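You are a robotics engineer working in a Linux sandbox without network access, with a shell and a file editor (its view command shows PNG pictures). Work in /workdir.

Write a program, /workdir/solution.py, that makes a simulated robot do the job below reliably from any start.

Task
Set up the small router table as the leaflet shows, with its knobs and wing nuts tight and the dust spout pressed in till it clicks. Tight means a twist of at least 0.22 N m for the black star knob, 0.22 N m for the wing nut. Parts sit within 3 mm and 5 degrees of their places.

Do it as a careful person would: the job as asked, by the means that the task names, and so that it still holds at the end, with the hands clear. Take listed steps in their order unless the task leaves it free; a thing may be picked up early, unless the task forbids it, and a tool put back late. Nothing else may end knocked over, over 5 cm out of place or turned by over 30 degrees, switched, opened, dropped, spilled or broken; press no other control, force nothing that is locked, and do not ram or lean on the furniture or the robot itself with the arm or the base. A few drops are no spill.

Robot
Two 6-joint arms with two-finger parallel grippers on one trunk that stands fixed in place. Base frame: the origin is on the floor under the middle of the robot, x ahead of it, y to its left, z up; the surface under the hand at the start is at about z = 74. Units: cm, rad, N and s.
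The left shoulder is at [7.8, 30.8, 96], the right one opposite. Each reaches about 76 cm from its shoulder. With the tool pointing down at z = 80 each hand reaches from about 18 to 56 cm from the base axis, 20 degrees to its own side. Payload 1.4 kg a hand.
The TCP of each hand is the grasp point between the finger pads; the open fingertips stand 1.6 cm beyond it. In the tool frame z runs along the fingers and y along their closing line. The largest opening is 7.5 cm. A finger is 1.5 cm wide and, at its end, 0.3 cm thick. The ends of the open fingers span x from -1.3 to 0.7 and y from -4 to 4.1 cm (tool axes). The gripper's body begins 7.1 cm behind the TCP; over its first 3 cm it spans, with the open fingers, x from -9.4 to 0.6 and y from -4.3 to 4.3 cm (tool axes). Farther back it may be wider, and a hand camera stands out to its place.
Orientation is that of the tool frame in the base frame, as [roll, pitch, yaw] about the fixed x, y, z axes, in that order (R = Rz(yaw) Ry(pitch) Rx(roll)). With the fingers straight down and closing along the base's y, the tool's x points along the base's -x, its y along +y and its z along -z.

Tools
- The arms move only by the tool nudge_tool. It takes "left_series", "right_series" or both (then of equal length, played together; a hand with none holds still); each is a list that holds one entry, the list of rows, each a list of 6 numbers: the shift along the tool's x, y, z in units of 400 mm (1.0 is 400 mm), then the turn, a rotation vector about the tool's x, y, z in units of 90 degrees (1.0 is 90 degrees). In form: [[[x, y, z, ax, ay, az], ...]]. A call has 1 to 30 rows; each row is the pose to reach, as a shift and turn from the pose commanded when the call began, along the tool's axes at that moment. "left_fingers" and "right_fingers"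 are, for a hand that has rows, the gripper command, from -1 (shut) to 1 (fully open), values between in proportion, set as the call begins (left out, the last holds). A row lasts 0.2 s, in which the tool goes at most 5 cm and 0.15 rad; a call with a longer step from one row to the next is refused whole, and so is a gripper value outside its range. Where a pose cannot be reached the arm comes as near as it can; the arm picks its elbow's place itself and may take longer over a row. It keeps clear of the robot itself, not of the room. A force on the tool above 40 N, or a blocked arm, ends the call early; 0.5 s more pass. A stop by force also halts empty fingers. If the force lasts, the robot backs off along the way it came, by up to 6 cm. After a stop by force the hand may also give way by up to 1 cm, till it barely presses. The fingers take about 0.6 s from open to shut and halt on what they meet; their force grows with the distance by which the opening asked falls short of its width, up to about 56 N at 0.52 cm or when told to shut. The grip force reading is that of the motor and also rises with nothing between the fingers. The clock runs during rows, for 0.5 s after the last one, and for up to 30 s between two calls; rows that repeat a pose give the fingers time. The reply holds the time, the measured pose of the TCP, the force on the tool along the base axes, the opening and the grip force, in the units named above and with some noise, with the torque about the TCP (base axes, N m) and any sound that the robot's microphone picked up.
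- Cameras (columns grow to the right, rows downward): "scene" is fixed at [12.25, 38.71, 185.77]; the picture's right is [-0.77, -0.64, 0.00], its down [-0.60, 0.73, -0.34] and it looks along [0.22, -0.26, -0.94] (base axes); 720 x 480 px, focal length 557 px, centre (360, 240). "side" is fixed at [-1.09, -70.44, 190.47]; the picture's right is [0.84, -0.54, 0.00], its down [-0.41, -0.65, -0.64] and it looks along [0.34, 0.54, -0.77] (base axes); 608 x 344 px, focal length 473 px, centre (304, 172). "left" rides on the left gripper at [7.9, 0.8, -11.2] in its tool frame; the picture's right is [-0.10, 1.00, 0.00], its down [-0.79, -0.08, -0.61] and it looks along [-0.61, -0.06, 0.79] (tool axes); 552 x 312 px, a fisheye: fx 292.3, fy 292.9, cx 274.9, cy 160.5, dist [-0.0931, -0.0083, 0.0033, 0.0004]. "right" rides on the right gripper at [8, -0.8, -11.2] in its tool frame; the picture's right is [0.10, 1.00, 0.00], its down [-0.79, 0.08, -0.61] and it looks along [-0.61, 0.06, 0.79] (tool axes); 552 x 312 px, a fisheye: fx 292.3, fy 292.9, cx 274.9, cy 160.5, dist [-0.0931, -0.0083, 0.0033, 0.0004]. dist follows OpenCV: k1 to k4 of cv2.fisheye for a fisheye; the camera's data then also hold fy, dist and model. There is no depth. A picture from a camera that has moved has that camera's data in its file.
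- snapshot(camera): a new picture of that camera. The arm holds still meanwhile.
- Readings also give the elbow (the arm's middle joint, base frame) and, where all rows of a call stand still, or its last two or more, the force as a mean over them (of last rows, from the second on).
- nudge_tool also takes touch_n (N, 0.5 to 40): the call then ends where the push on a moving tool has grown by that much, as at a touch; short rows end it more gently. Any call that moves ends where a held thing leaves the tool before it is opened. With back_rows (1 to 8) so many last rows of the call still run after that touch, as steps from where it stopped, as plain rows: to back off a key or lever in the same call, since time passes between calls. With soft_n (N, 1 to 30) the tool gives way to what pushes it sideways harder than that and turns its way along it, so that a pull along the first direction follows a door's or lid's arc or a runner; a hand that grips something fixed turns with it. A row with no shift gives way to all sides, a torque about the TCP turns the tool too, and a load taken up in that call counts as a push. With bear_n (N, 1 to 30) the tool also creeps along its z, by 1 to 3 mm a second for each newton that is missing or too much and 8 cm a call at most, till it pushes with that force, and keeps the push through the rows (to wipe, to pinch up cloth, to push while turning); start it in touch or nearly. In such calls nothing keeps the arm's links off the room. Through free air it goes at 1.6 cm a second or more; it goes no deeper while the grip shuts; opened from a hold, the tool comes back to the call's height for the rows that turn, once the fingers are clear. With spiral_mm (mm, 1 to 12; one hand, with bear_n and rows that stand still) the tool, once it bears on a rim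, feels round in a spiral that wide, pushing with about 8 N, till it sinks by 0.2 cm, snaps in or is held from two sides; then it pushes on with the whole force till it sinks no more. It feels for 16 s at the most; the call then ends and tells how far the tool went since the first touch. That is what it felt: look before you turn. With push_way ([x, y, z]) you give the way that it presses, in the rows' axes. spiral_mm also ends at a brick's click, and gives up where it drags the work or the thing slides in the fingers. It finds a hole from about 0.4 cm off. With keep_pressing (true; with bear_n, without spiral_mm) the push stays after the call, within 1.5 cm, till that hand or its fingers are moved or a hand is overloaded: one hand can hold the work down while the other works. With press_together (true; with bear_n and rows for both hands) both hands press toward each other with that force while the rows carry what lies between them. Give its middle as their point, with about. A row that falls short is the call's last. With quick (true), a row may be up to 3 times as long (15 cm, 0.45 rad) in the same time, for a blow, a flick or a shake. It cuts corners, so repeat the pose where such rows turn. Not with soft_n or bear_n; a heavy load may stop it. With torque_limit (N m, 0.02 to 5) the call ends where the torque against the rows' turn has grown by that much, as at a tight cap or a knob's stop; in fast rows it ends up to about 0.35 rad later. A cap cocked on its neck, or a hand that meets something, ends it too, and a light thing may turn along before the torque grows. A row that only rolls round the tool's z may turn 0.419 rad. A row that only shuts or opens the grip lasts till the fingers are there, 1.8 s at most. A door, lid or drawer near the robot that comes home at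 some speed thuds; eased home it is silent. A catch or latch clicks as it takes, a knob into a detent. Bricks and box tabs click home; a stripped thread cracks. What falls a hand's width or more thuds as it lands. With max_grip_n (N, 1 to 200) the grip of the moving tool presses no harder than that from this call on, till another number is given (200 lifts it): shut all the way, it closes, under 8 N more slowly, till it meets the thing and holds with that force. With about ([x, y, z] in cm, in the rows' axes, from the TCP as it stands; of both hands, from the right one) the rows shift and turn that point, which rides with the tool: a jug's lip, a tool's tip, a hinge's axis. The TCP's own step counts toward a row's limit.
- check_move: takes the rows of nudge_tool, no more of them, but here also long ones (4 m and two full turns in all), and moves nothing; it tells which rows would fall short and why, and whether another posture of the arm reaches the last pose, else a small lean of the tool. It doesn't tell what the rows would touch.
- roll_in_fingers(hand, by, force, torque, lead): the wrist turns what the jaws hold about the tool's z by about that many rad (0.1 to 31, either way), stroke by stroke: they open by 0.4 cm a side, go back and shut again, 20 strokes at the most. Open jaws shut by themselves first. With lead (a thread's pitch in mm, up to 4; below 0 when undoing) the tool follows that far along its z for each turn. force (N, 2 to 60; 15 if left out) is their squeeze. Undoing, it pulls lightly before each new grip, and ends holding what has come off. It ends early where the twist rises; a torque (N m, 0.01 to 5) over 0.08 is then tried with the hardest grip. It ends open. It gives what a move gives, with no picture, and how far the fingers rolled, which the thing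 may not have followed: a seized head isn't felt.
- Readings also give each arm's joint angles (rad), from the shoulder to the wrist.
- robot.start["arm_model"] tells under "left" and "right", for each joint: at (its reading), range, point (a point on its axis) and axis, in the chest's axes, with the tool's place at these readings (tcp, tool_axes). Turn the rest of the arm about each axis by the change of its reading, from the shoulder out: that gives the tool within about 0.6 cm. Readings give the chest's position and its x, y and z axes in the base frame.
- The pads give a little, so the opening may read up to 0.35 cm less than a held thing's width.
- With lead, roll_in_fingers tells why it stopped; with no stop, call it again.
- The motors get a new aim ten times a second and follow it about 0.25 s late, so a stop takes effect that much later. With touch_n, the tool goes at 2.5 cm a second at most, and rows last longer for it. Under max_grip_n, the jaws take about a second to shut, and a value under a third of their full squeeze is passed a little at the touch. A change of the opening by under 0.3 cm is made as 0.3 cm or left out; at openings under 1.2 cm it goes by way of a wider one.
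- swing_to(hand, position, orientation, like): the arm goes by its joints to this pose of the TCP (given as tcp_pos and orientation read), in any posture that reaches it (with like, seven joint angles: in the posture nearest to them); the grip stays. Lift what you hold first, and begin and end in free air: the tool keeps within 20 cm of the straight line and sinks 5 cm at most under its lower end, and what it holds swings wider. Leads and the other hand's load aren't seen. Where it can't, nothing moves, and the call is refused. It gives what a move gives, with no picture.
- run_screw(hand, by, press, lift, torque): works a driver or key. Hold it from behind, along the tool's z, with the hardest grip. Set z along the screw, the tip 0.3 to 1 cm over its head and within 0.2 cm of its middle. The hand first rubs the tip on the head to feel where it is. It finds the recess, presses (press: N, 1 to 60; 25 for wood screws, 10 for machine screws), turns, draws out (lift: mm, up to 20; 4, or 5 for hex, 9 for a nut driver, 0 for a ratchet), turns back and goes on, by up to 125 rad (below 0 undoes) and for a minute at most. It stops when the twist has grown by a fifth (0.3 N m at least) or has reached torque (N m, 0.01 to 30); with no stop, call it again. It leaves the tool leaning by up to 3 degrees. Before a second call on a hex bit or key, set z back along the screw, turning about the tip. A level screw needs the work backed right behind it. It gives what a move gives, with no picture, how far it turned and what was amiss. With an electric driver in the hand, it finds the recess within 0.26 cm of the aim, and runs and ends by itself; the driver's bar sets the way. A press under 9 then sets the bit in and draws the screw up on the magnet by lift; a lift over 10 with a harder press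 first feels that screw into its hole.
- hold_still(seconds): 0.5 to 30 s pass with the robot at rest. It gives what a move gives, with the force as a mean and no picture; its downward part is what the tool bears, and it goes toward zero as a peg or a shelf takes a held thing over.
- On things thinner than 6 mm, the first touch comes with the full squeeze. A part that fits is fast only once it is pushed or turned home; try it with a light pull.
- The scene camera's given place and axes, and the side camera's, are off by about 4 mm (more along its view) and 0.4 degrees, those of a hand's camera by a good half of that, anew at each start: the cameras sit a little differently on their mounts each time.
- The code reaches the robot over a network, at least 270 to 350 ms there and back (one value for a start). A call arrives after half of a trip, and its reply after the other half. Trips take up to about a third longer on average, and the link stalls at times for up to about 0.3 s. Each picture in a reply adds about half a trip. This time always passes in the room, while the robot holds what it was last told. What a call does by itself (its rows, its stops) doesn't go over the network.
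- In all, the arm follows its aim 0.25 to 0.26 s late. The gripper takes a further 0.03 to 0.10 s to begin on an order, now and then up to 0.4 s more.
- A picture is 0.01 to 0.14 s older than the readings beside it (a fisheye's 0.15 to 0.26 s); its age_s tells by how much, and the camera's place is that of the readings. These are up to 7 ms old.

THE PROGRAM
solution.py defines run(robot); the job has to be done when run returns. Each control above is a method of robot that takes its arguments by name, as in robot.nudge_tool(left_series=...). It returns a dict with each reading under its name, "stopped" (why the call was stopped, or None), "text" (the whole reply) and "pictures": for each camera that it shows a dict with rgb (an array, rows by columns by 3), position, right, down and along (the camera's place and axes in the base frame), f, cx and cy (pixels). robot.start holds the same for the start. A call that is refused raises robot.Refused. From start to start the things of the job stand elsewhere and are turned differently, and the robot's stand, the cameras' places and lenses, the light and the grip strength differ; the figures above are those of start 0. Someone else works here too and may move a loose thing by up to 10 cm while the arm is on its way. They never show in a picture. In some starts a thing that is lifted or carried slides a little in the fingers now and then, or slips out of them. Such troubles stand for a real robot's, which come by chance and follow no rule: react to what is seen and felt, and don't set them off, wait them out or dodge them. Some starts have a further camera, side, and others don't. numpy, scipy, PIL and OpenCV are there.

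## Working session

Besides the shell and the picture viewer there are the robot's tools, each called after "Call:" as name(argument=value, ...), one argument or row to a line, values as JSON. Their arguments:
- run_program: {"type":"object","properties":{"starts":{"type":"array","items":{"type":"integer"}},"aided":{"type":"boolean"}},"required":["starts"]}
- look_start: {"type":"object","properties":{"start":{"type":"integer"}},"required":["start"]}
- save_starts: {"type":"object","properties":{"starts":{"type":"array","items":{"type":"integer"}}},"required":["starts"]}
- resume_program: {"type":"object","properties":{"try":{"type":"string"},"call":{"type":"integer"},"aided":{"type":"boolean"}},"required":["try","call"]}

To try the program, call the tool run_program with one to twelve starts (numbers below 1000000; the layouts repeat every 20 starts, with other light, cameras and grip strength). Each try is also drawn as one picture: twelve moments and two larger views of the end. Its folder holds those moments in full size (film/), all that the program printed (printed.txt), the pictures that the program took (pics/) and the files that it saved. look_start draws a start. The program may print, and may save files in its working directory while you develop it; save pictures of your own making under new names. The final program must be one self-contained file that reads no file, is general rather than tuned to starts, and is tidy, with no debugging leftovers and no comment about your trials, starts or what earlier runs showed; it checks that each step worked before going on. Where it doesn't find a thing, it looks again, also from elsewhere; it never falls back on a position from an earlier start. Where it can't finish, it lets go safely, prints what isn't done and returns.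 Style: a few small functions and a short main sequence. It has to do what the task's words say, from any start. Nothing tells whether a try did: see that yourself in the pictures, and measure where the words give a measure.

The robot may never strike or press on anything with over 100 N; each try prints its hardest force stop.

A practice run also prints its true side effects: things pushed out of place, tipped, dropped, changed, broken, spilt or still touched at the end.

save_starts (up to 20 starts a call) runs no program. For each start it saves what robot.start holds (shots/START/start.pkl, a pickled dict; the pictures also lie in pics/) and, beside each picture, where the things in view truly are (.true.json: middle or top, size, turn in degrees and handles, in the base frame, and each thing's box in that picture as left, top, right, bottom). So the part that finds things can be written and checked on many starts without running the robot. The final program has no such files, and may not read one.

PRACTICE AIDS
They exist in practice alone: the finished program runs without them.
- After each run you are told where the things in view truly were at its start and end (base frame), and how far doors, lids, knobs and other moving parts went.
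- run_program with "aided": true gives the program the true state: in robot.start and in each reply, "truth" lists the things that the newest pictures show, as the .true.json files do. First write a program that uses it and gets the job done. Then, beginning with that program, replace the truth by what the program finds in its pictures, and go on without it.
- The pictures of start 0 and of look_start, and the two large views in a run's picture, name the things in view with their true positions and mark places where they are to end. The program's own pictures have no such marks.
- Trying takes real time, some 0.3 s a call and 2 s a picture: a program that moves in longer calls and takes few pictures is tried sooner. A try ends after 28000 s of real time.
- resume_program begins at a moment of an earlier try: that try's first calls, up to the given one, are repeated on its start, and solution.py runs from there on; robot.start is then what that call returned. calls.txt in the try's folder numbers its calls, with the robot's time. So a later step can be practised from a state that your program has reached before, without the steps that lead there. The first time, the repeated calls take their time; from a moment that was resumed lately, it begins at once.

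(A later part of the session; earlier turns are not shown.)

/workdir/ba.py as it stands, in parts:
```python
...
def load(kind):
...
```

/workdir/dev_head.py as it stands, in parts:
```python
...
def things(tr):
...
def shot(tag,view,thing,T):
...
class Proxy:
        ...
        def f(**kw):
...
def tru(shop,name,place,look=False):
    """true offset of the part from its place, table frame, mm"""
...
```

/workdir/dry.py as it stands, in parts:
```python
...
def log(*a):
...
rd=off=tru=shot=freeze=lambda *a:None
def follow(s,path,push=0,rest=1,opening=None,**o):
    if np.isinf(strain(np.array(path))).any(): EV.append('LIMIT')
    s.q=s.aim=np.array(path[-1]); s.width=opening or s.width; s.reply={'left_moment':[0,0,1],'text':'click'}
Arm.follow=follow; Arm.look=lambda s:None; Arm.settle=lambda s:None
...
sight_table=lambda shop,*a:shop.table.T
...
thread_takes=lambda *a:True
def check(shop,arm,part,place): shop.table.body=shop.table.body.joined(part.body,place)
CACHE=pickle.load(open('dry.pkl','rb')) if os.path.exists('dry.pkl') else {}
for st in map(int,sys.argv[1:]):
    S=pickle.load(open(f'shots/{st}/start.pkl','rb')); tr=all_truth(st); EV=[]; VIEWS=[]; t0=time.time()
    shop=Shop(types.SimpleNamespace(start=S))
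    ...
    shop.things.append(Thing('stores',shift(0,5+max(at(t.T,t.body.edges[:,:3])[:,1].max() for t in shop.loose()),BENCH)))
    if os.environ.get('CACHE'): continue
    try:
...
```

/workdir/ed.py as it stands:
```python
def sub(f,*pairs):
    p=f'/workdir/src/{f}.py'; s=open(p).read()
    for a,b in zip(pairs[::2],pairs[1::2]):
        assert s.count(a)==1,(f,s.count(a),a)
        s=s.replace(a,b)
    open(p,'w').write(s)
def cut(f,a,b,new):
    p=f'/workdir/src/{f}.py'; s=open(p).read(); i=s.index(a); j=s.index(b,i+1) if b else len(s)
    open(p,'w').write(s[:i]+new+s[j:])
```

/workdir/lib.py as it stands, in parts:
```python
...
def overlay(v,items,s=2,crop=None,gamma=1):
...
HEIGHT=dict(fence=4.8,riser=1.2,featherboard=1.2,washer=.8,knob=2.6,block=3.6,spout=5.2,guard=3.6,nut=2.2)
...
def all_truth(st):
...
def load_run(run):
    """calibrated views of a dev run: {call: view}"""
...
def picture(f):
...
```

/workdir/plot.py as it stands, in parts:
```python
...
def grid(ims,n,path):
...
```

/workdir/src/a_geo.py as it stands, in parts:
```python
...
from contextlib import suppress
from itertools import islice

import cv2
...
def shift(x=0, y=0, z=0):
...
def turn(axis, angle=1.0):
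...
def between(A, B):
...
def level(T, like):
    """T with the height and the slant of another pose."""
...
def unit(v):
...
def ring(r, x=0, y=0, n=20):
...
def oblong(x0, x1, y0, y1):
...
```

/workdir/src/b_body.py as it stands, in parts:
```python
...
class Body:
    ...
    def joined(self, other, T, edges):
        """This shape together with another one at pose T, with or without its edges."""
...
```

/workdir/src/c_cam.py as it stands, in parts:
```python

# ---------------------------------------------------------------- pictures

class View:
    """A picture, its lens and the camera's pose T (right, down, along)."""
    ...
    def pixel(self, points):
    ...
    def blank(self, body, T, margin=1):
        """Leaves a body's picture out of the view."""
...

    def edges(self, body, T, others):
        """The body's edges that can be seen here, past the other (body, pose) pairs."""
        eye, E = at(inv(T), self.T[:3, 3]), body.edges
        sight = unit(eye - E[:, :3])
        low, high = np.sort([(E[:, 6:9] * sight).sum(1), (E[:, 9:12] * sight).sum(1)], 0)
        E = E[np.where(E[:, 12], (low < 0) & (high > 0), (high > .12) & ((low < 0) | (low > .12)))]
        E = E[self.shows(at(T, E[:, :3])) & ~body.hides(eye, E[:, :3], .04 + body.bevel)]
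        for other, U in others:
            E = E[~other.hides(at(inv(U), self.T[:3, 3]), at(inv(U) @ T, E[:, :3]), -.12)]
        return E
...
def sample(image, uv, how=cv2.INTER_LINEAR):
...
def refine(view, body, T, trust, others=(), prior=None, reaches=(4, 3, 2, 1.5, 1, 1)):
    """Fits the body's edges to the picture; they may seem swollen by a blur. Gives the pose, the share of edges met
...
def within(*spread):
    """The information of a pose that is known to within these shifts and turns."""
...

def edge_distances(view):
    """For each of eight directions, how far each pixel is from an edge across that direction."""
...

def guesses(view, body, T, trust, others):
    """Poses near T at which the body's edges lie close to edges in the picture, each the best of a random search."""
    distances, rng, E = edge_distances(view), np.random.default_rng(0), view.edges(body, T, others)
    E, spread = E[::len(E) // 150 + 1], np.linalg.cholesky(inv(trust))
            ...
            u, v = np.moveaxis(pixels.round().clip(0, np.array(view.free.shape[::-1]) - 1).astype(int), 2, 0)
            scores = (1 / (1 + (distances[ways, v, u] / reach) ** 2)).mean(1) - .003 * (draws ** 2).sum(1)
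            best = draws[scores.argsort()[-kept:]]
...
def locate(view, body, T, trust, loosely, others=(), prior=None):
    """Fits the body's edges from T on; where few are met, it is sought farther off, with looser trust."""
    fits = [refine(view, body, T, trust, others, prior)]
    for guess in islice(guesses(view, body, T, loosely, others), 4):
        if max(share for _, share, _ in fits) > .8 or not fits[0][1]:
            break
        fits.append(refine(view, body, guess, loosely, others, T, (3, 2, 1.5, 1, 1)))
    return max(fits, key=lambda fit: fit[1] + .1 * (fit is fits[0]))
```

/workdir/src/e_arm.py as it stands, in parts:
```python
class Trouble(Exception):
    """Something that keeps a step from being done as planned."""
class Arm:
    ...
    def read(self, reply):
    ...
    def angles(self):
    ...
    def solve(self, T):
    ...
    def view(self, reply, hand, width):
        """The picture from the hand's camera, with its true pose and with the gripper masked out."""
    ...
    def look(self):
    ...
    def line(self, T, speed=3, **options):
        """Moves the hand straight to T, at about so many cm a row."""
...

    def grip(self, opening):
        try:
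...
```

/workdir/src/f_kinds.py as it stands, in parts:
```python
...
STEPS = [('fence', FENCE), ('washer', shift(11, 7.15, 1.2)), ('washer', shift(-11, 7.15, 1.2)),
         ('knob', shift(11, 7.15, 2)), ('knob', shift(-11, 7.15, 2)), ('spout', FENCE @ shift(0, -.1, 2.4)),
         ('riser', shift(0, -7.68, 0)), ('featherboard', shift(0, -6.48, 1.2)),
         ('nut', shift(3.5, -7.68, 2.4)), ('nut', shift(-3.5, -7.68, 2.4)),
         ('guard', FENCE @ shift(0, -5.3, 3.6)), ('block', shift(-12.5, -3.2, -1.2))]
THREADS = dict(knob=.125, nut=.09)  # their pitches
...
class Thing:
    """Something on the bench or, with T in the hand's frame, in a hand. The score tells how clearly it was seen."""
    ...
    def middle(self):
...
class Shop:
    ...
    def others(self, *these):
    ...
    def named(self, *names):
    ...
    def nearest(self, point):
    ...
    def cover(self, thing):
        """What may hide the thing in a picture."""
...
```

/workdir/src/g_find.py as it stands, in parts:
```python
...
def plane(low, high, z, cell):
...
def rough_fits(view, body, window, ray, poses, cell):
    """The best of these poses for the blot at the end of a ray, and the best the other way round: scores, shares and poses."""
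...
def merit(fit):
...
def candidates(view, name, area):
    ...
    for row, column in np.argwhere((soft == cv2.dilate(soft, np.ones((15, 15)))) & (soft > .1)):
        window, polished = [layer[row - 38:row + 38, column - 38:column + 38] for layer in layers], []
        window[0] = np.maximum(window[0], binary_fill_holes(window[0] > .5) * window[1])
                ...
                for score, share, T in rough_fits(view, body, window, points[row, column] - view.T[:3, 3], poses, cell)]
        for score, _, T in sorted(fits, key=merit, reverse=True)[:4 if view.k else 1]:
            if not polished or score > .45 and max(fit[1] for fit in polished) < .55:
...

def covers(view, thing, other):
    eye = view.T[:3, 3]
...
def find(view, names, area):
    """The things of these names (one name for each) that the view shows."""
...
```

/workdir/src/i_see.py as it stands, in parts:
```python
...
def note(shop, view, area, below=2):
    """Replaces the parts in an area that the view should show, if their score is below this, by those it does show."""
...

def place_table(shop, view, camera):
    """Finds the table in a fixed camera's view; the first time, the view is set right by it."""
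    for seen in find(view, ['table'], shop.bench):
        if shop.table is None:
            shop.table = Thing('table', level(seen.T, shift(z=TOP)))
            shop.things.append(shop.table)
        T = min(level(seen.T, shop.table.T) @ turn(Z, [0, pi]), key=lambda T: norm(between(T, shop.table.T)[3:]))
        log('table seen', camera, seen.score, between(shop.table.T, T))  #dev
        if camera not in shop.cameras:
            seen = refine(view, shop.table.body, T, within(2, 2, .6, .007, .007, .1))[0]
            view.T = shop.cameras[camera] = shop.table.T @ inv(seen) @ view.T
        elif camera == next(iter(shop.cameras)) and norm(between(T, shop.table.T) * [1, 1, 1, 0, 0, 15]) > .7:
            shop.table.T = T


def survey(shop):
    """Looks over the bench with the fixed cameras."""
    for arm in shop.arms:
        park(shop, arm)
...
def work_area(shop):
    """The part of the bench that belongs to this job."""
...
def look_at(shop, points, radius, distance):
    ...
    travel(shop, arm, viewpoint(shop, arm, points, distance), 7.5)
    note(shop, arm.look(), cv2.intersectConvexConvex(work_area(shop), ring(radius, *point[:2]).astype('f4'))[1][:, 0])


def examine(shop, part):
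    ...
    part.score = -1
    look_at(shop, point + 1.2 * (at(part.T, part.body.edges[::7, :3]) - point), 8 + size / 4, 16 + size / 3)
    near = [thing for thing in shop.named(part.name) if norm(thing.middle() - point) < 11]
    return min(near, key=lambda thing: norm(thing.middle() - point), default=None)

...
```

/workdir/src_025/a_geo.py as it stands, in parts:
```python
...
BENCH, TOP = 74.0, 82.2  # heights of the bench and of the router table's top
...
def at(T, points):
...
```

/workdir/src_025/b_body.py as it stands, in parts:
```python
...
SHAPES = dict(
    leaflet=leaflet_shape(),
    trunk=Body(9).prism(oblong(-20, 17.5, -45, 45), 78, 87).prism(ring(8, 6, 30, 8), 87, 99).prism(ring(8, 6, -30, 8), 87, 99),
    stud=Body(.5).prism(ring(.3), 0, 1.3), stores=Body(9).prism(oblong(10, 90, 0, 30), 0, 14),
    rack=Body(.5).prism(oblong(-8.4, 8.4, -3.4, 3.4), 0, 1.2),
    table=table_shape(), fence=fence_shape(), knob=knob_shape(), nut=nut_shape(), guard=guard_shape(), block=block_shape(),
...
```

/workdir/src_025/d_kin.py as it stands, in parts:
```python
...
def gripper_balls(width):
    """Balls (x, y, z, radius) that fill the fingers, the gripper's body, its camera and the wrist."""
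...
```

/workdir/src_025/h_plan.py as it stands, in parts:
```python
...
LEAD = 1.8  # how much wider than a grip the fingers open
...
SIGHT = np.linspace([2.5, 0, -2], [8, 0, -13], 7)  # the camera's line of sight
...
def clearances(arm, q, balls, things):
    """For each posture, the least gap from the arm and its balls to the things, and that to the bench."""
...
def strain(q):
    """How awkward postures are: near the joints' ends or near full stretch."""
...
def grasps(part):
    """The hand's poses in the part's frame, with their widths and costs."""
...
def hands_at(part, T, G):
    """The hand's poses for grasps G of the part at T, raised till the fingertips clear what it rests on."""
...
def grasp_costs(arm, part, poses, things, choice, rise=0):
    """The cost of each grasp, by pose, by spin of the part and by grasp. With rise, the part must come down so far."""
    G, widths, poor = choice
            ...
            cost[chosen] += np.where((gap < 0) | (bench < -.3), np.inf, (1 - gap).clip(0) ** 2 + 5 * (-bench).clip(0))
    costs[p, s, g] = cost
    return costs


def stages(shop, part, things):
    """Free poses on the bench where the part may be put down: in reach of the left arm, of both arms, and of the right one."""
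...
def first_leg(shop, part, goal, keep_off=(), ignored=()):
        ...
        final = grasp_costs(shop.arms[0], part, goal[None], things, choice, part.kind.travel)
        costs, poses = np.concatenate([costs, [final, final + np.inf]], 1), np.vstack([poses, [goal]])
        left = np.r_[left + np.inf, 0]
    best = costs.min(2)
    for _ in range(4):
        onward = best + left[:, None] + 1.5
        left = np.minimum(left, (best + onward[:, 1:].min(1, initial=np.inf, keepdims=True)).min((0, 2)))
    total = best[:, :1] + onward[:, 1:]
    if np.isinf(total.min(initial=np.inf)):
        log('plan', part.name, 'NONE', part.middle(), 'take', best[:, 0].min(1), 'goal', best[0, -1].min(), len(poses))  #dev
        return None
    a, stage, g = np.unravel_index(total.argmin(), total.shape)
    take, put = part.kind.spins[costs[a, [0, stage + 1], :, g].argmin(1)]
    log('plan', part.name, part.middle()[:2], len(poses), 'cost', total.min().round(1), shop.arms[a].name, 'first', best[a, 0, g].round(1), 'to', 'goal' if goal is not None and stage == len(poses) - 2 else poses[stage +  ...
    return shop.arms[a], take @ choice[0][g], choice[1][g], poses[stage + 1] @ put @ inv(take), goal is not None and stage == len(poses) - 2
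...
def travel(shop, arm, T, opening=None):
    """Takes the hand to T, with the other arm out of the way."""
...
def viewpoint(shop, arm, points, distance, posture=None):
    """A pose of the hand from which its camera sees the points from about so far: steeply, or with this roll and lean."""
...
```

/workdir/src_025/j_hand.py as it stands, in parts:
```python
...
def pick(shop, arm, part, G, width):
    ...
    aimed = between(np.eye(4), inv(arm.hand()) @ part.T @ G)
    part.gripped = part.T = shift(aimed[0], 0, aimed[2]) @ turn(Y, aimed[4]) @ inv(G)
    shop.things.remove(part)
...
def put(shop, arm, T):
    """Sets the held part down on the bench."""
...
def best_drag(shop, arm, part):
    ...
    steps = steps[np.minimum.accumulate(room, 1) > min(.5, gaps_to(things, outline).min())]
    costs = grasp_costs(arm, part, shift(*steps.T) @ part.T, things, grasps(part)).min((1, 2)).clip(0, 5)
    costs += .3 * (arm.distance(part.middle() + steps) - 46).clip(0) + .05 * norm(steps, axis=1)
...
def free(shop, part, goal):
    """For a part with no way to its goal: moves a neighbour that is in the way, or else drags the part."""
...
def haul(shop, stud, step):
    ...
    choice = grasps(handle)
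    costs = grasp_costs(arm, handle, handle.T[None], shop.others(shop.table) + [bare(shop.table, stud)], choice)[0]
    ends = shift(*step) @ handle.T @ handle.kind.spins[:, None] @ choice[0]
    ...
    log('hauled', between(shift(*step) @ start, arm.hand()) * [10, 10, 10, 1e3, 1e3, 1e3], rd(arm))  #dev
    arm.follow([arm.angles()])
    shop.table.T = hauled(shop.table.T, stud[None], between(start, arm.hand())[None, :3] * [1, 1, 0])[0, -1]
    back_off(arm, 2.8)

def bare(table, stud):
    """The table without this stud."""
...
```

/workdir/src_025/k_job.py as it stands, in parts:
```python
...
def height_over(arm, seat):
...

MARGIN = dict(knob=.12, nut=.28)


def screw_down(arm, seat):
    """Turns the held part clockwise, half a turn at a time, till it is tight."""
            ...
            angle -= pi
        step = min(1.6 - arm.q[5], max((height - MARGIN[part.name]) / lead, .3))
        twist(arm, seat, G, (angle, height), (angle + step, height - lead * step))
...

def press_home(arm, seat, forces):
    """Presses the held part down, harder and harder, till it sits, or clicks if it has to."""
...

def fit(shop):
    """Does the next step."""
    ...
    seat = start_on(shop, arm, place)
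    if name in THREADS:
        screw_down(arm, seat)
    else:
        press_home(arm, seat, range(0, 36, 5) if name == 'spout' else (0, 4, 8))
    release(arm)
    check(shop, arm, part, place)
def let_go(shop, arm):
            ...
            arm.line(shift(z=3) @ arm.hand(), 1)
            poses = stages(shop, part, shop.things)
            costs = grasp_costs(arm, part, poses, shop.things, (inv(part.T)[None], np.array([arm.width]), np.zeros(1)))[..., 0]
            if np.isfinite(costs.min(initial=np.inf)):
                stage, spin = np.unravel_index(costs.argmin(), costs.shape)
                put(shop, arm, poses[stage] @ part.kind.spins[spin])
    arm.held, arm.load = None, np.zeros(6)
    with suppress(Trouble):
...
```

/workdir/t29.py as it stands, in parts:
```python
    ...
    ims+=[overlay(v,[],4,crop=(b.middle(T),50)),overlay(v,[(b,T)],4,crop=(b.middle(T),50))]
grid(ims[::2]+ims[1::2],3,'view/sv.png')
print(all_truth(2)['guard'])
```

```bash
cd /workdir && python3 - <<'EOF'
from ed import *
sub('a_geo', "from itertools import islice\n", "from functools import cached_property\n")
cut('c_cam', "def edge_distances(view):", "def guesses(", "")
sub('c_cam', '''    def edges(self, body, T, others):''', '''    @cached_property
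    def distances(self):
        """For each of eight directions, how far each pixel is from an edge across that direction."""
        roots = cv2.GaussianBlur(np.sqrt(self.rgb + 8), (0, 0), .7) * 100
        right, down = (cv2.Sobel(roots, -1, *way).astype('i2') for way in ((1, 0), (0, 1)))
        edges, strongest = cv2.Canny(right, down, 50, 90, L2gradient=True) > 0, np.hypot(right, down).argmax(2)[..., None]
        angle = np.arctan2(*(np.take_along_axis(slope, strongest, 2)[..., 0] for slope in (down, right)))
        edges = edges & self.free & (abs(np.sin(angle - np.arange(8)[:, None, None] * pi / 8)) < .35)
        return np.array([cv2.distanceTransform(1 - layer.astype('u1'), cv2.DIST_L2, 3) for layer in edges])

    def edges(self, body, T, others):''',
"distances, rng, E = edge_distances(view), np.random.default_rng(0), view.edges(body, T, others)", "rng, E = np.random.default_rng(0), view.edges(body, T, others)",
"(distances[ways, v, u] / reach)", "(view.distances[ways, v, u] / reach)",
'''    fits = [refine(view, body, T, trust, others, prior)]
    for guess in islice(guesses(view, body, T, loosely, others), 4):
        if max(share for _, share, _ in fits) > .8 or not fits[0][1]:
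            break
        fits.append(refine(view, body, guess, loosely, others, T, (3, 2, 1.5, 1, 1)))
''', '''    fits, search = [refine(view, body, T, trust, others, prior)], guesses(view, body, T, loosely, others)
    while len(fits) < 5 and 0 < fits[0][1] and fits[-1][1] < .8:
        fits.append(refine(view, body, next(search), loosely, others, T, (3, 2, 1.5, 1, 1)))
''')
sub('g_find', "[:4 if view.k else 1]:", "[:4 if view.k else 1]:")
EOF
cat > t30.py <<'EOF'
exec(open('bench.py').read())
import cProfile,pstats
run='025_start4'; D,files=load_run(run); s=[s for s in D['shots'] if s['tag']=='note'][int(sys.argv[1])]
S=pickle.loads(D['states'][min(D['states'])]); bench=S['rest']['bench']
v=View(picture(files[s['call']])); v.T=s['cam']; v.free=np.unpackbits(s['free'])[:v.free.size].reshape(v.free.shape)>0
for t in S['things']:
    if t['name'] in('table','leaflet'): v.blank(SHAPES[t['name']],t['T'])
tb=[t for t in S['things'] if t['name']=='table'][0]['T']
area=cv2.intersectConvexConvex(bench,oblong(0,100,*(tb[1,3]+[-70,58])).astype('f4'))[1][:,0]
cProfile.run("F=find(v,['rack']+[n for n,_ in STEPS],area)",'/tmp/p'); pstats.Stats('/tmp/p').sort_stats('cumtime').print_stats(16)
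print([(f.name,round(float(f.score),2)) for f in F])
EOF
OMP_NUM_THREADS=1 python3 t30.py 0 | cut -c1-150 | grep -v "^$"
```

```text
Sat Dec 26 22:45:36 2026    /tmp/p
         10817145 function calls (10787682 primitive calls) in 33.507 seconds
   Ordered by: cumulative time
   List reduced from 267 to 16 due to restriction <16>
   ncalls  tottime  percall  cumtime  percall filename:lineno(function)
        1    0.000    0.000   33.507   33.507 {built-in method builtins.exec}
        1    0.000    0.000   33.507   33.507 <string>:1(<module>)
        1    0.000    0.000   33.507   33.507 /workdir/src/g_find.py:84(find)
  29454/1    0.019    0.000   33.495   33.495 {built-in method builtins.sorted}
       89    0.000    0.000   33.495    0.376 /workdir/src/g_find.py:87(<genexpr>)
       10    0.063    0.006   33.494    3.349 /workdir/src/g_find.py:58(candidates)
      662    0.029    0.000   20.096    0.030 /workdir/src/g_find.py:42(rough_fits)
       88    0.003    0.000   12.692    0.144 /workdir/src/c_cam.py:132(locate)
     7706    0.353    0.000   11.710    0.002 /workdir/src/g_find.py:27(outline_match)
     1771    0.884    0.000   10.905    0.006 /workdir/src/c_cam.py:88(refine)
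    23118    0.087    0.000   10.870    0.000 /workdir/src/g_find.py:35(<genexpr>)
    30824   10.674    0.000   10.674    0.000 {matchTemplate}
      308    0.000    0.000   10.083    0.033 {built-in method builtins.next}
      385    0.860    0.002   10.083    0.026 /workdir/src/c_cam.py:113(guesses)
    55747    3.799    0.000    6.632    0.000 /workdir/src/c_cam.py:20(pixel)
[('washer', 0.88), ('guard', 0.81), ('block', 0.81), ('fence', 0.8), ('rack', 0.78), ('nut', 0.74), ('washer', 0.73), ('spout', 0.71), ('riser', 0.71)
```

```bash
cd /workdir && python3 - <<'EOF'
from ed import *
cut('g_find', "        window, polished =", "def covers(", '''        window = [layer[row - 38:row + 38, column - 38:column + 38] for layer in layers]
        window[0] = np.maximum(window[0], binary_fill_holes(window[0] > .5) * window[1])
        fits = [(score * (1 if rest < kind.usual else .8), share, T) for rest, poses in enumerate(rests)
                for score, share, T in rough_fits(view, body, window, points[row, column] - view.T[:3, 3], poses, cell)]
        for n, (score, _, T) in enumerate(sorted(fits, key=merit)[:-5:-1] if view.k else ()):  # it may lean on something
            if not n or score > .45 and max(fits, key=merit)[1] < .55:
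                fits.append((score, *locate(view, body, T, LYING, ASTRAY)[1::-1]))
        found += [Thing(name, fit[2], merit(fit)) for fit in sorted(fits, key=merit)[-1:]]
        if fits: found[-1].dev = max(fits, key=merit)[:2]  #dev
    return found


''')
sub('h_plan',
'''    """The cost of each grasp, by pose, by spin of the part and by grasp. With rise, the part must come down so far."""''',
'''    """The costs of taking the part and those of putting it down, each by pose, by spin of the part and by grasp.
    With rise, the part must come down so far."""''',
'''    costs[p, s, g] = cost
    return costs
''', '''    costs[p, s, g] = cost
    return np.array([costs + 15 * (.55 - up @ unit(SIGHT[-1])).clip(0) ** 2, costs])  # a flat view tells little
''',
'''        costs, poses = np.concatenate([costs, [final, final + np.inf]], 1), np.vstack([poses, [goal]])''',
'''        costs, poses = np.concatenate([costs, [final, final + np.inf]], 2), np.vstack([poses, [goal]])''',
'''    best = costs.min(2)
    for _ in range(4):
        onward = best + left[:, None] + 1.5
        left = np.minimum(left, (best + onward[:, 1:].min(1, initial=np.inf, keepdims=True)).min((0, 2)))
    total = best[:, :1] + onward[:, 1:]
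''', '''    takes, puts = costs.min(3).swapaxes(0, 1)
    for _ in range(4):
        onward = puts + left[:, None] + 1.5
        left = np.minimum(left, (takes + onward[:, 1:].min(1, initial=np.inf, keepdims=True)).min((0, 2)))
    total = takes[:, :1] + onward[:, 1:]
''',
"'take', best[:, 0].min(1), 'goal', best[0, -1].min()", "'take', takes[:, 0].min(1), 'goal', puts[0, -1].min()",
"costs[a, [0, stage + 1], :, g]", "costs[a, [0, 1], [0, stage + 1], :, g]",
"'first', best[a, 0, g]", "'first', takes[a, 0, g]", "best[a, stage + 1, g].round(1), 'lean'", "puts[a, stage + 1, g].round(1), 'lean'")
sub('j_hand', "things, grasps(part)).min((1, 2)).clip(0, 5)", "things, grasps(part))[0].min((1, 2)).clip(0, 5)",
"[bare(shop.table, stud)], choice)[0]", "[bare(shop.table, stud)], choice)[1, 0]",
'''    part.gripped = part.T = shift(aimed[0]''', '''    part.origin = part.T
    part.gripped = part.T = shift(aimed[0]''')
cut('i_see', "def place_table(", "def survey(", '''def place_table(shop, view, camera):
    """Finds the table in a fixed camera's view; the first time, the view is set right by it."""
    poses = [level(seen.T, shift(z=TOP)) for seen in find(view, ['table'], shop.bench)]
    if poses and not shop.table:
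        shop.table = Thing('table', poses[0])
        shop.things.append(shop.table)
    if shop.table:
        table, trust = shop.table, within(2, 2, .6, .007, .007, .1)
        poses = [table.T] + [T @ turn(Z, pi * (T[:3, 0] @ table.T[:3, 0] < 0)) for T in poses]
        seen, share, _ = max((locate(view, table.body, T, trust, trust) for T in poses), key=lambda fit: fit[1])
        log('table seen', camera, round(share, 2), between(table.T, seen))  #dev
        if share > .5 and camera not in shop.cameras:
            view.T = shop.cameras[camera] = table.T @ inv(seen) @ view.T
        elif share > .5 and camera == 'scene' and norm(between(seen, table.T) * [1, 1, 0, 0, 0, 15]) > .7:
            table.T = level(seen, table.T)


''')
sub('i_see', '''    note(shop, arm.look(), cv2.intersectConvexConvex(work_area(shop), ring(radius, *point[:2]).astype('f4'))[1][:, 0])
''', '''    note(shop, arm.look(), cv2.intersectConvexConvex(work_area(shop), ring(radius, *point[:2]).astype('f4'))[1][:, 0])
    return arm
''',
'''    look_at(shop, point + 1.2 * (at(part.T, part.body.edges[::7, :3]) - point), 8 + size / 4, 16 + size / 3)
    near = [thing for thing in shop.named(part.name) if norm(thing.middle() - point) < 11]
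''', '''    arm = look_at(shop, point + 1.2 * (at(part.T, part.body.edges[::7, :3]) - point), 8 + size / 4, 16 + size / 3)
    near = [thing for thing in shop.named(part.name) if norm(thing.middle() - point) < 11]
    if not near:
        arm.spurned.append(arm.q)
''')
cut('k_job', "MARGIN = ", "def screw_down", "")
sub('k_job', "max((height - MARGIN[part.name]) / lead, .3)", "max(height / lead - 6, .3)")
cut('k_job', "def press_home(", "def fit(", '''def press_home(arm, seat):
    """Presses the held part down, harder and harder, till it sits."""
    for force in (0, 4, 8):
        arm.line(shift(z=-.05) @ seat @ inv(arm.held.T), .5, push=np.r_[0, 0, -force, 0, 0, 0])
        log('press', force, between(seat, arm.hand() @ arm.held.T) * [10, 10, 10, 1e3, 1e3, 1e3], rd(arm))  #dev
        if height_over(arm, seat) < .15:
            return arm.relax()
    raise Trouble(f'the {arm.held.name} does not go home')


def snap_in(arm, seat):
    """Presses the held spout down till it clicks. Before each series of pushes the fingers let it straighten."""
    arm.line(seat @ inv(arm.held.T), .5, push=np.r_[0, 0, -3, 0, 0, 0])
    for _ in range(4):
        arm.relax()
        arm.grip(arm.width + 1)
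        arm.grip(0)
        hand = arm.hand()
        for force in (10, 18, 22, 26, 30):
            arm.line(hand, .5, push=np.r_[0, 0, -force, 0, 0, 0])
            log('press', force, between(hand, arm.hand()) * [10, 10, 10, 1e3, 1e3, 1e3], rd(arm), arm.reply.get('heard'))  #dev
            if 'snap' in str(arm.reply.get('heard')):
                return arm.line(hand)
        arm.line(hand)
    raise Trouble('the spout does not click')


def sighted(shop, arm, part, place):
    """The part's pose on the table, if the hand's camera shows it in its place."""
    view, fitted = arm.look(), level(inv(shop.table.T) @ part.T, place)
    fitted[:3, 3] = place[:3, 3]
    shop.things.append(Thing(part.name, shop.table.T @ fitted))
    table = sight_table(shop, arm, view)
    shop.things.pop()
    if table is not None:
        seen, share, _ = locate(view, part.body, table @ fitted, within(.2, .2, .15, .02, .02, .1), ASTRAY, shop.cover(part))
        miss = between(table @ fitted, seen)
        log('check', part.name, round(share, 2), miss * [10, 10, 10, 57, 57, 57], tru(shop, part.name, place))  #dev
        shot('check', view, part, seen)  #dev
        if share > .3 and norm(miss[:3]) < .35:
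            return turn_to(fitted, inv(table) @ seen) if part.name in THREADS else place


def turn_to(T, other):
    return shift(*(T - other)[:2, 3]) @ level(other, T)


def check(shop, arm, part, place):
    """Sees whether the part sits in its place, if need be from elsewhere, and makes it a part of the table."""
    for _ in range(3):
        fitted = sighted(shop, arm, part, place)
        if fitted is not None:
            shop.table.body = shop.table.body.joined(part.body, fitted, part.name == 'fence')
            return
        arm.spurned.append(arm.q)
        shop.things.append(part)
        travel(shop, arm, viewpoint(shop, arm, at(part.T, part.body.edges[::7, :3]), 18), 7.5)
        shop.things.remove(part)
    raise Trouble(f'the {part.name} does not sit in its place')


''')
sub('k_job', '''    if name in THREADS:
        screw_down(arm, seat)
    else:
        press_home(arm, seat, range(0, 36, 5) if name == 'spout' else (0, 4, 8))
''', '''    dict(knob=screw_down, nut=screw_down, spout=snap_in).get(name, press_home)(arm, seat)
''',
'''            arm.follow([arm.angles()])
            arm.grip(width + 1.6)''', '''            arm.relax()
            arm.grip(width + 1.6)''',
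'''  #dev
    arm.follow([arm.angles()])
''', '''  #dev
    arm.relax()
''',
'''            poses = stages(shop, part, shop.things)
            costs = grasp_costs(arm, part, poses, shop.things, (inv(part.T)[None], np.array([arm.width]), np.zeros(1)))[..., 0]
            if np.isfinite(costs.min(initial=np.inf)):
                stage, spin = np.unravel_index(costs.argmin(), costs.shape)
                put(shop, arm, poses[stage] @ part.kind.spins[spin])
''', '''            poses = np.array([part.origin, *stages(shop, part, shop.things)])
            costs = grasp_costs(arm, part, poses, shop.things, (inv(part.T)[None], np.array([arm.width]), np.zeros(1)))[1, ..., 0]
            stage, spin = np.unravel_index(costs.argmin(), costs.shape)
            put(shop, arm, poses[stage] @ part.kind.spins[spin])
''')
sub('j_hand', "    arm.follow([arm.angles()])\n", "    arm.relax()\n")
sub('e_arm', '''    def grip(self, opening):''', '''    def relax(self):
        self.follow([self.angles()])

    def grip(self, opening):''')
EOF
sed -i "s/def check(shop,arm,part,place): shop.table.body=shop.table.body.joined(part.body,place)/def check(shop,arm,part,place): shop.table.body=shop.table.body.joined(part.body,place,part.name=='fence')/; s/'text':'click'/'heard':'snap'/" dry.py
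export OMP_NUM_THREADS=1; (timeout 570 python3 dry.py 5 13 0 1 2 3 4 7 8 9 > /tmp/d1.txt 2>&1 &  timeout 570 python3 dry.py 6 17 19 10 11 12 14 15 16 18 > /tmp/d2.txt 2>&1; wait); cat /tmp/d1.txt /tmp/d2.txt
```

```text
5 fencl2 HAUL[-4.  7.]y-6e-1['nut'] nutr2 HAUL[-4.  7.]y-6e-1 washl3 washl3 knobl2 knobr3 knobl2 spoul8 spoul4 spoul2 risel2 featl2 nutr6 nutr4 nutl2 nut! nut! nut! DRAG nut! nut! nut! DRAG nut! nut! nut! DRAG nut! nut! nut! DRAG nut! nut! nut! DRAG nut! nut! nut! DRAG nut! nut! nut! DRAG nut! nut! nut! DRAG nut! nut! nut! DRAG nut! nut! nut! DRAG nut! nut! nut! DRAG nut! nut! nut! DRAG TROUBLE the nut did not get where it should 93s
13 fenc! fenc! fencl11 feat! DRAG feat! DRAG feat! DRAG feat! DRAG feat! DRAG feat! DRAG feat! DRAG feat! DRAG feat! DRAG feat! DRAG feat! DRAG feat! DRAG TROUBLE the featherboard did not get where it should 9s
0 fencl2 HAUL[-8.  6.]y-4e1 washl3 washr5 washl2 knobr3 knobl2 knobr3 knobl2 spoul6 spoul2 risel2 featl2 nutl6 nutl4 nutl2 nutr5 nutl2 guarr5 guarl3 blocr3 blocl2 48s
1 fencl2 washl2 washl4 washl2 knobl2 knobr3 knobl2 spoul10 spour4 spoul2 risel2 featl2 nutr6 nutr4 nutl2 nutr6 nutr4 nutl2 guarl3 blocl2 48s
2 fencl2 washl3 wash! wash! wash! wash! DRAG washl3 knobl2 knobl2 spoul6 spoul2 risel2 featl3 featl2 nutl6 nutl4 nutl2 nutr6 nutl2 guarr5 guarl3 blocl2 47s
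3 fencl2 HAUL[-5.  9.]y-8e-1 washl2 washl3 knobl2 knobr3 knobl2 spoul6 spoul4 spoul2 risel2 featl6 featl2 nutl6 nutl4 nutl2 nutr6 nutl2 guarr5 guarl3 blocr3 blocl2 51s
4 fencl2 HAUL[-9.  8.]y-4e0['washer'] washl2 HAUL[-9.  8.]y-4e0 washl2 washr4 washl2 knobl2 knobr3 knobl2 spoul6 spoul2 risel2 featl2 nutr6 nutl2 nutr6 nutr4 nutl2 guarr5 guarl3 blocr3 blocl2 52s
7 fencl2 HAUL[-6.  5.]y-3e2 washl2 washl3 knobl2 knobl2 spoul6 spoul2 risel2 featl3 nutr6 nutr4 nutl2 nutl5 nutl2 guarl3 blocr4 blocl2 41s
8 fencl2 HAUL[-4.  7.]y1e0 wash! wash! wash! wash! DRAG washr4 washl2 washr5 washl2 knobl2 knobl2 spoul5 spoul2 risel4 risel2 feat! feat! feat! feat! DRAG feat! feat! feat! feat! DRAG feat! feat! feat! feat! DRAG featl2 nutr6 nutr4 nutl2 nut! nut! nut! DRAG nutr6 nutr4 nutl2 guarl5 blocr3 blocl2 65s
9 fencl2 HAUL[-3.  3.]y-2e6 washl2 washl2 knobl2 knobr3 knobl2 spoul6 spoul2 risel2 featl2 nutr6 nutl2 nut! nut! nut! DRAG nutr8 nutr4 nutl2 guarl3 blocl3 46s
6 fencl2 washl3 washr4 washl2 HAUL[-8.  3.]y-1e1 knobl2 knobr3 knobl2 spou! spou! spou! spou! DRAG spoul6 spour4 spoul2 risel2 feat! feat! feat! feat! DRAG feat! feat! feat! feat! DRAG featl2 nutr4 nutl2 nut! nut! nut! TROUBLE the nut is out of reach 66s
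17 fencl5 HAUL[-9.  8.]y-4e-2['washer'] washr2 HAUL[-9.  8.]y-4e-2 HAUL[0. 4.]y4e-2 washl2 washr4 washl2 knobl2 LIMIT LIMIT knobr3 knobl2 spoul6 spour4 spoul2 risel2 feat! feat! feat! feat! DRAG featl5 featl2 nutr5 nutl2 nutr6 nutr4 nutl2 guarr5 guarl3 blocr6 blocl2 58s
19 fencl10 fencl4 HAUL[-6.  2.]y1e2['riser'] risel2 HAUL[-6.  2.]y1e2 washl3 wash! wash! wash! wash! DRAG washr5 washl2 knobl2 knobl3 spoul6 spoul2 risel2 featl2 nutl6 nutr4 nutl2 nut! nut! nut! DRAG nut! nut! nut! DRAG nut! nut! nut! DRAG nut! nutr7 blocr2 nutr7 nutr4 nutl2 guarr7 guarl3 blocl2 72s
10 fencl2 HAUL[-8.  0.]y-6e1 washl3 washl2 knobl2 knobr3 knobl2 spou! spou! spou! spou! DRAG spoul8 spour4 spoul2 risel2 feat! feat! feat! feat! DRAG featl6 featl2 nutr6 nutl2 nut! nut! nut! DRAG nutr8 nutr4 nutl2 guarr5 guarl3 blocr3 blocl2 78s
11 fencl2 washl2 washl3 knobl2 knobr3 knobl2 spou! spou! spou! spou! DRAG spou! spou! spou! spou! DRAG spoul7 spoul4 spoul2 risel3 feat! feat! feat! feat! DRAG feat! feat! feat! feat! DRAG featl2 nutl5 nutl2 nutr6 nutl2 guarl3 blocl4 blocl2 75s
12 fencl2 washl2 washl2 knobl2 knobl2 spoul7 spoul4 spoul2 risel2 featl2 nutl6 nutr4 nutl2 nut! nut! nut! DRAG nutl9 nutr4 nutl2 guarl3 blocr3 blocl2 55s
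14 fencl2 HAUL[-5.  3.]y-8e2 washr4 washl2 washr4 washl2 knobl2 knobl2 spou! spou! spou! spou! DRAG spoul8 spour4 spoul2 risel4 risel2 featl3 nutl6 nutl2 nutr7 nutl2 guarr7 guarl3 blocl2 65s
15 fencl3 HAUL[-6.  0.]y-4e3 washl2 washr4 washl2 knobr3 knobl2 knobr3 knobl2 spou! spou! spou! spou! DRAG spoul6 spoul4 spoul2 risel2 feat! feat! feat! feat! DRAG featl4 featl2 nutr6 nutr4 nutl2 nutr6 nutr4 nutl2 guarr5 guarl3 blocr4 blocl2 77s
```

```bash
cd /workdir && python3 - <<'EOF'
exec(open('lib.py').read())
ims=[]
for st in (5,6,13):
    S=pickle.load(open(f'shots/{st}/start.pkl','rb')); v=View(S['pictures']['scene']); tr=all_truth(st)
    P=plane((15,-40),(80,95),BENCH+1,.2)
    im=sample(v.rgb,v.pixel(P)).transpose(1,0,2)[::-1,::-1,::-1].astype('u1').copy()
    for n,ts in tr.items():
        for t in ts:
            if n in HEIGHT or n=='table':
                c=t['centre']; cv2.putText(im,f"{n[:4]}",(int((95-c[1])/.2)+8,int((80-c[0])/.2)),0,.4,(0,255,255),1)
    for y in (30,-30):
        for r in (50,65): cv2.circle(im,(int((95-y)/.2),int((80-6)/.2)),int(r/.2),(255,128,0),1)
    ims.append(im); print(st,[(t['centre'][:2],t['yaw'],t['tilt']) for n in ('nut','fence','featherboard','table') for t in tr[n]])
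grid(ims,2,'view/sv.png')
EOF
```

```text
5 [([30.4, 8.1], 87.0, 90), ([72.1, -11.5], -131.0, 90), ([52.7, 44.1], 16.0, 0), ([50.6, 60.9], 76.0, 0), ([46.9, 14.6], -91.0, 0)]
6 [([63.6, -7.5], -82.0, 90), ([36.7, -6.5], 13.0, 90), ([48.2, 40.6], -174.0, 0), ([65.6, 58.3], 130.0, 0), ([50.3, 14.7], 91.0, 0)]
13 [([54.4, -16.7], -95.0, 90), ([57.9, -10.2], -126.0, 90), ([63.8, 60.4], 90.0, 0), ([47.0, 55.1], 78.0, 0), ([55.0, 26.7], -95.0, 0)]
```

View /workdir/view/sv.png

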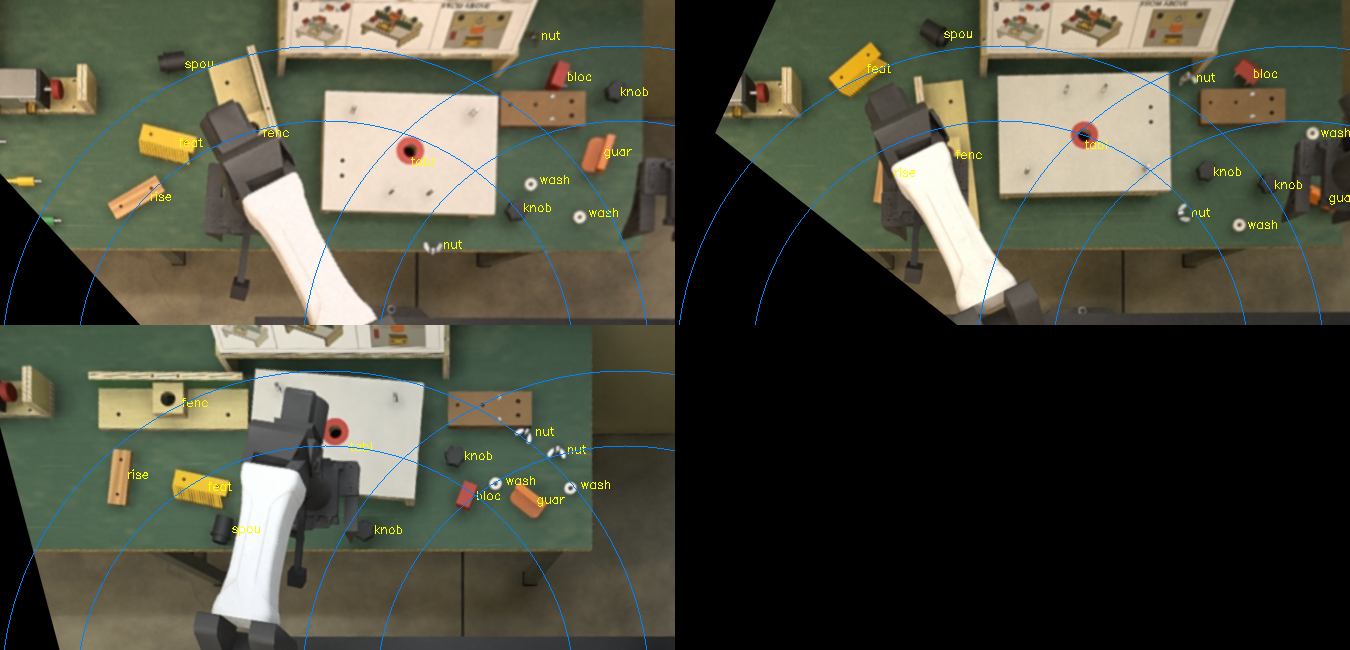

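```bash
cd /workdir && export OMP_NUM_THREADS=1; (V=1 python3 dry.py 5 > /tmp/d1.txt 2>&1 &  V=1 python3 dry.py 6 13 > /tmp/d2.txt 2>&1; wait); grep -A45 "plan nut NONE" /tmp/d1.txt | head -50 | grep -v "^5 " | cut -c1-200 | awk '/drag/ || NR<4';  grep -v "^6 \|^13 " /tmp/d2.txt | tail -38 | cut -c1-200
```

```text
   plan nut NONE [ 72.11 -11.51  74.7 ] take [inf inf] goal 0.10433025614141055 338
   plan nut NONE [ 72.11 -11.51  74.7 ] take [inf inf] goal 0.10433025614141055 338
   plan nut NONE [ 72.11 -11.51  74.7 ] take [inf inf] goal 0.10433025614141055 338
   drag nut right [-7.  0.  0.] cost 1.0 roll lean side [-0.6   0.9   0.25] [ 0.26  1.31  0.84  0.11 -0.2  -0.76]
   drag nut right [-1.06 -1.06  0.  ] cost 0.6 roll lean side [0.   0.63 0.  ] [ 0.29  1.22  0.83  0.46 -0.01 -0.01]
   drag nut right [0.  1.5 0. ] cost 0.5 roll lean side [-0.3   0.63  0.  ] [ 0.31  1.14  1.    0.37  0.01 -0.28]
   drag nut right [-0.  -1.5  0. ] cost 0.6 roll lean side [-0.3   0.63  0.  ] [ 0.33  1.16  0.96  0.39  0.01 -0.28]
   drag nut right [0.  1.5 0. ] cost 0.5 roll lean side [-0.3   0.63  0.  ] [ 0.31  1.14  1.    0.37  0.01 -0.28]
   drag nut right [-0.  -1.5  0. ] cost 0.6 roll lean side [-0.3   0.63  0.  ] [ 0.33  1.16  0.96  0.39  0.01 -0.28]
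   drag nut right [0.  1.5 0. ] cost 0.5 roll lean side [-0.3   0.63  0.  ] [ 0.31  1.14  1.    0.37  0.01 -0.28]
   drag nut right [-0.  -1.5  0. ] cost 0.6 roll lean side [-0.3   0.63  0.  ] [ 0.33  1.16  0.96  0.39  0.01 -0.28]
   drag nut right [0.  1.5 0. ] cost 0.5 roll lean side [-0.3   0.63  0.  ] [ 0.31  1.14  1.    0.37  0.01 -0.28]
   drag nut right [-0.  -1.5  0. ] cost 0.6 roll lean side [-0.3   0.63  0.  ] [ 0.33  1.16  0.96  0.39  0.01 -0.28]
   drag nut right [0.  1.5 0. ] cost 0.5 roll lean side [-0.3   0.63  0.  ] [ 0.31  1.14  1.    0.37  0.01 -0.28]
   drag nut right [-0.  -1.5  0. ] cost 0.6 roll lean side [-0.3   0.63  0.  ] [ 0.33  1.16  0.96  0.39  0.01 -0.28]
   plan featherboard NONE [59.13 55.62 74.6 ] take [inf inf] goal 0.32492090165461446 169
   plan featherboard NONE [59.13 55.62 74.6 ] take [inf inf] goal 0.32492090165461446 160
   plan featherboard NONE [59.13 55.62 74.6 ] take [inf inf] goal 0.32492090165461446 160
   plan featherboard NONE [59.13 55.62 74.6 ] take [inf inf] goal 0.32492090165461446 160
   drag featherboard left [-6.47 -2.68  0.  ] cost 0.2 roll lean side [-0.6   0.45  0.  ] [ 0.48  1.23  0.76  0.69  0.01 -0.56]
   plan featherboard [52.67 52.94] 169 cost 1.9 left first 0.1 to goal 0.3 lean 10.0 10.0
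   plan nut [36.7  -6.49] 338 cost 4.3 right first 0.7 to [43.5 -4. ] 0.5 lean 38.0 52.0
   plan nut [43.5 -4. ] 338 cost 1.6 left first 0.0 to goal 0.1 lean 10.0 10.0
   plan nut NONE [63.61 -7.5  74.7 ] take [inf inf] goal 0.05493505450331493 338
   plan nut NONE [63.61 -7.5  74.7 ] take [inf inf] goal 0.05493505450331493 338
   plan nut NONE [63.61 -7.5  74.7 ] take [inf inf] goal 0.05493505450331493 338
   plan fence NONE [63.8 60.4 76.4] take [2.21  inf] goal 0.3857663883427564 4
   plan fence NONE [63.8 60.4 76.4] take [2.21  inf] goal 0.3857663883427564 18
   plan fence [63.8 60.4] 20 cost 10.6 left first 2.2 to [53.  61.5] 0.4 lean 46.0 46.0
   plan featherboard NONE [47.  55.1 74.6] take [ 0. inf] goal 1.7418045525055361e-06 1
   drag featherboard left [-1.15 -2.77  0.  ] cost 0.0 roll lean side [0. 0. 0.] [ 0.51  1.17  0.85  1.11 -0.01 -0.03]
   plan featherboard NONE [45.85 52.33 74.6 ] take [0.05  inf] goal 0.0467467154048615 1
   drag featherboard left [-0.57  1.39  0.  ] cost 0.0 roll lean side [0. 0. 0.] [ 0.54  1.14  0.91  1.08 -0.01  0.03]
   plan featherboard NONE [45.28 53.71 74.6 ] take [ 0. inf] goal 1.7418045525055361e-06 1
   drag featherboard left [ 0.57 -1.39  0.  ] cost 0.0 roll lean side [0. 0. 0.] [ 0.47  1.12  0.96  1.06 -0.01 -0.07]
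   plan featherboard NONE [45.85 52.33 74.6 ] take [0.05  inf] goal 0.0467467154048615 1
   drag featherboard left [-0.57  1.39  0.  ] cost 0.0 roll lean side [0. 0. 0.] [ 0.54  1.14  0.91  1.08 -0.01  0.03]
   plan featherboard NONE [45.28 53.71 74.6 ] take [ 0. inf] goal 1.7418045525055361e-06 1
   drag featherboard left [ 0.57 -1.39  0.  ] cost 0.0 roll lean side [0. 0. 0.] [ 0.47  1.12  0.96  1.06 -0.01 -0.07]
   plan featherboard NONE [45.85 52.33 74.6 ] take [0.05  inf] goal 0.0467467154048615 1
   drag featherboard left [-0.57  1.39  0.  ] cost 0.0 roll lean side [0. 0. 0.] [ 0.54  1.14  0.91  1.08 -0.01  0.03]
   plan featherboard NONE [45.28 53.71 74.6 ] take [ 0. inf] goal 1.7418045525055361e-06 1
   drag featherboard left [ 0.57 -1.39  0.  ] cost 0.0 roll lean side [0. 0. 0.] [ 0.47  1.12  0.96  1.06 -0.01 -0.07]
   plan featherboard NONE [45.85 52.33 74.6 ] take [0.05  inf] goal 0.0467467154048615 1
   drag featherboard left [-0.57  1.39  0.  ] cost 0.0 roll lean side [0. 0. 0.] [ 0.54  1.14  0.91  1.08 -0.01  0.03]
   plan featherboard NONE [45.28 53.71 74.6 ] take [ 0. inf] goal 1.7418045525055361e-06 1
   drag featherboard left [ 0.57 -1.39  0.  ] cost 0.0 roll lean side [0. 0. 0.] [ 0.47  1.12  0.96  1.06 -0.01 -0.07]
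   plan featherboard NONE [45.85 52.33 74.6 ] take [0.05  inf] goal 0.0467467154048615 1
   drag featherboard left [-0.57  1.39  0.  ] cost 0.0 roll lean side [0. 0. 0.] [ 0.54  1.14  0.91  1.08 -0.01  0.03]
   plan featherboard NONE [45.28 53.71 74.6 ] take [ 0. inf] goal 1.7418045525055361e-06 1
   drag featherboard left [ 0.57 -1.39  0.  ] cost 0.0 roll lean side [0. 0. 0.] [ 0.47  1.12  0.96  1.06 -0.01 -0.07]
   plan featherboard NONE [45.85 52.33 74.6 ] take [0.05  inf] goal 0.0467467154048615 1
   drag featherboard left [-0.57  1.39  0.  ] cost 0.0 roll lean side [0. 0. 0.] [ 0.54  1.14  0.91  1.08 -0.01  0.03]
```

```bash
cd /workdir && cat > t31.py <<'EOF'
sys_argv=__import__('sys').argv; st=int(sys_argv[1]); name=sys_argv[2]; near=np=None; del sys_argv[1:]
src=open('dry.py').read(); exec(src[:src.index('for st in map')]); 
body=src[src.index("    S=pickle.load"):src.index("    if os.environ.get('CACHE')")]; exec('if 1:\n'+body)
part=max(shop.named(name),key=lambda p:p.T[0,3]); arm=shop.nearest(part.middle())
for t in shop.others(part): 
    g=t.gaps(at(part.T,part.body.edges[:,:3])).min()
    if g<4: print(t.name,g.round(1))
print('leaflet',L[:3,3],np.degrees(np.arctan2(L[1,0],L[0,0])),at(L,shop.named('leaflet')[0].body.corners[0])[:,:2])
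G,widths,_=grasps(part); hands=hands_at(part,(part.T@part.kind.spins)[:,None],G); q=arm.solve(hands); ok=np.isfinite(strain(q))
for s,g in zip(*np.nonzero(ok)):
    balls=gripper_balls(min(widths[g]+LEAD*.7,7.5)); balls=np.vstack([balls,balls[24:]-[0,0,4,0]])
    gaps={t.name:clearances(arm,q[s,g],balls,[t])[0].round(1) for t in shop.others(part)}
    print(s,g,widths[g],'lean',np.degrees(np.arccos(-hands[s,g,2,2])).round(),q[s,g],'bench',clearances(arm,q[s,g],balls,[shop.table])[1].round(2),{k:float(v) for k,v in gaps.items() if v<1},
      np.isfinite(strain(arm.solve(hands[s,g]@shift(z=-4)))),np.isfinite(strain(arm.solve(shift(z=2)@hands[s,g]@shift(z=-1)))))
EOF
python3 t31.py 6 nut; python3 - <<'EOF'
exec(open('/workdir/lib.py').read())
ims=[]
for st,c in ((6,[63.6,-7.5,74.7]),(5,[72.1,-11.5,74.7])):
  S=pickle.load(open(f'shots/{st}/start.pkl','rb'))
  for cam in ('scene','side'):
    if cam in S['pictures']:
        v=View(S['pictures'][cam]); L=pickle.load(open('dry.pkl','rb'))[st][1]
        im=overlay(v,[],5,crop=(c,45),gamma=.7); ims.append(im)
grid(ims,2,'view/sv.png')
EOF
```

```text
leaflet -0.6
rack 1.0
leaflet [73.54 12.03 74.09] -89.57376893309447 [[ 63.78  34.26]
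 [ 83.37  34.41]
 [ 79.98  34.41]
 [ 64.01  34.27]
 [ 64.11 -10.34]
 [ 83.7  -10.19]
 [ 80.31 -10.19]
 [ 64.34 -10.33]]
1 35 3.6 lean 90.0 [ 0.46  1.32  1.67 -1.42  0.33  0.01] bench -8.8 {'knob': -1.0, 'nut': 0.3, 'leaflet': -0.1, 'rack': -1.0} False True
1 36 3.6 lean 85.0 [ 0.46  1.24  1.7  -1.28  0.32  0.04] bench -7.59 {'knob': -1.2, 'leaflet': -0.1, 'rack': -0.6} True True
1 37 3.6 lean 80.0 [ 0.46  1.18  1.71 -1.13  0.31  0.06] bench -6.34 {'knob': -1.9, 'leaflet': -0.1, 'rack': -0.5} True True
1 38 3.6 lean 75.0 [ 0.45  1.12  1.7  -0.97  0.3   0.09] bench -5.04 {'knob': -1.4, 'leaflet': -0.2, 'rack': -0.4} True True
1 39 3.6 lean 69.0 [ 0.44  1.08  1.67 -0.8   0.29  0.12] bench -3.72 {'knob': -1.1, 'leaflet': -0.3, 'rack': -0.2} True True
1 40 3.6 lean 64.0 [ 0.44  1.05  1.62 -0.63  0.27  0.14] bench -2.38 {'knob': -2.0, 'leaflet': -0.3, 'rack': -0.0} True True
1 41 3.6 lean 59.0 [ 0.43  1.03  1.55 -0.46  0.25  0.16] bench -1.03 {'knob': -1.1, 'leaflet': -0.3, 'rack': 0.1} True True
1 42 3.6 lean 54.0 [ 0.42  1.03  1.46 -0.28  0.23  0.18] bench 0.26 {'knob': 0.0, 'leaflet': -0.4, 'rack': 0.3} True True
1 43 3.6 lean 49.0 [ 0.42  1.05  1.35 -0.09  0.21  0.19] bench 0.26 {'knob': 0.1, 'leaflet': -0.4, 'rack': 0.4} True True
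1 44 3.6 lean 44.0 [0.41 1.09 1.21 0.1  0.19 0.21] bench 0.26 {'knob': 0.8, 'leaflet': -0.4, 'rack': 0.6} True True
1 45 3.6 lean 38.0 [0.4  1.15 1.04 0.3  0.16 0.21] bench 0.26 {'leaflet': -0.5, 'rack': 0.5} True True
1 46 3.6 lean 33.0 [0.4  1.24 0.81 0.52 0.14 0.22] bench 0.26 {'leaflet': -0.7, 'rack': 0.5} True True
1 47 3.6 lean 28.0 [0.39 1.48 0.29 0.89 0.11 0.23] bench 0.25 {'leaflet': -1.6, 'rack': 0.5} True True
```

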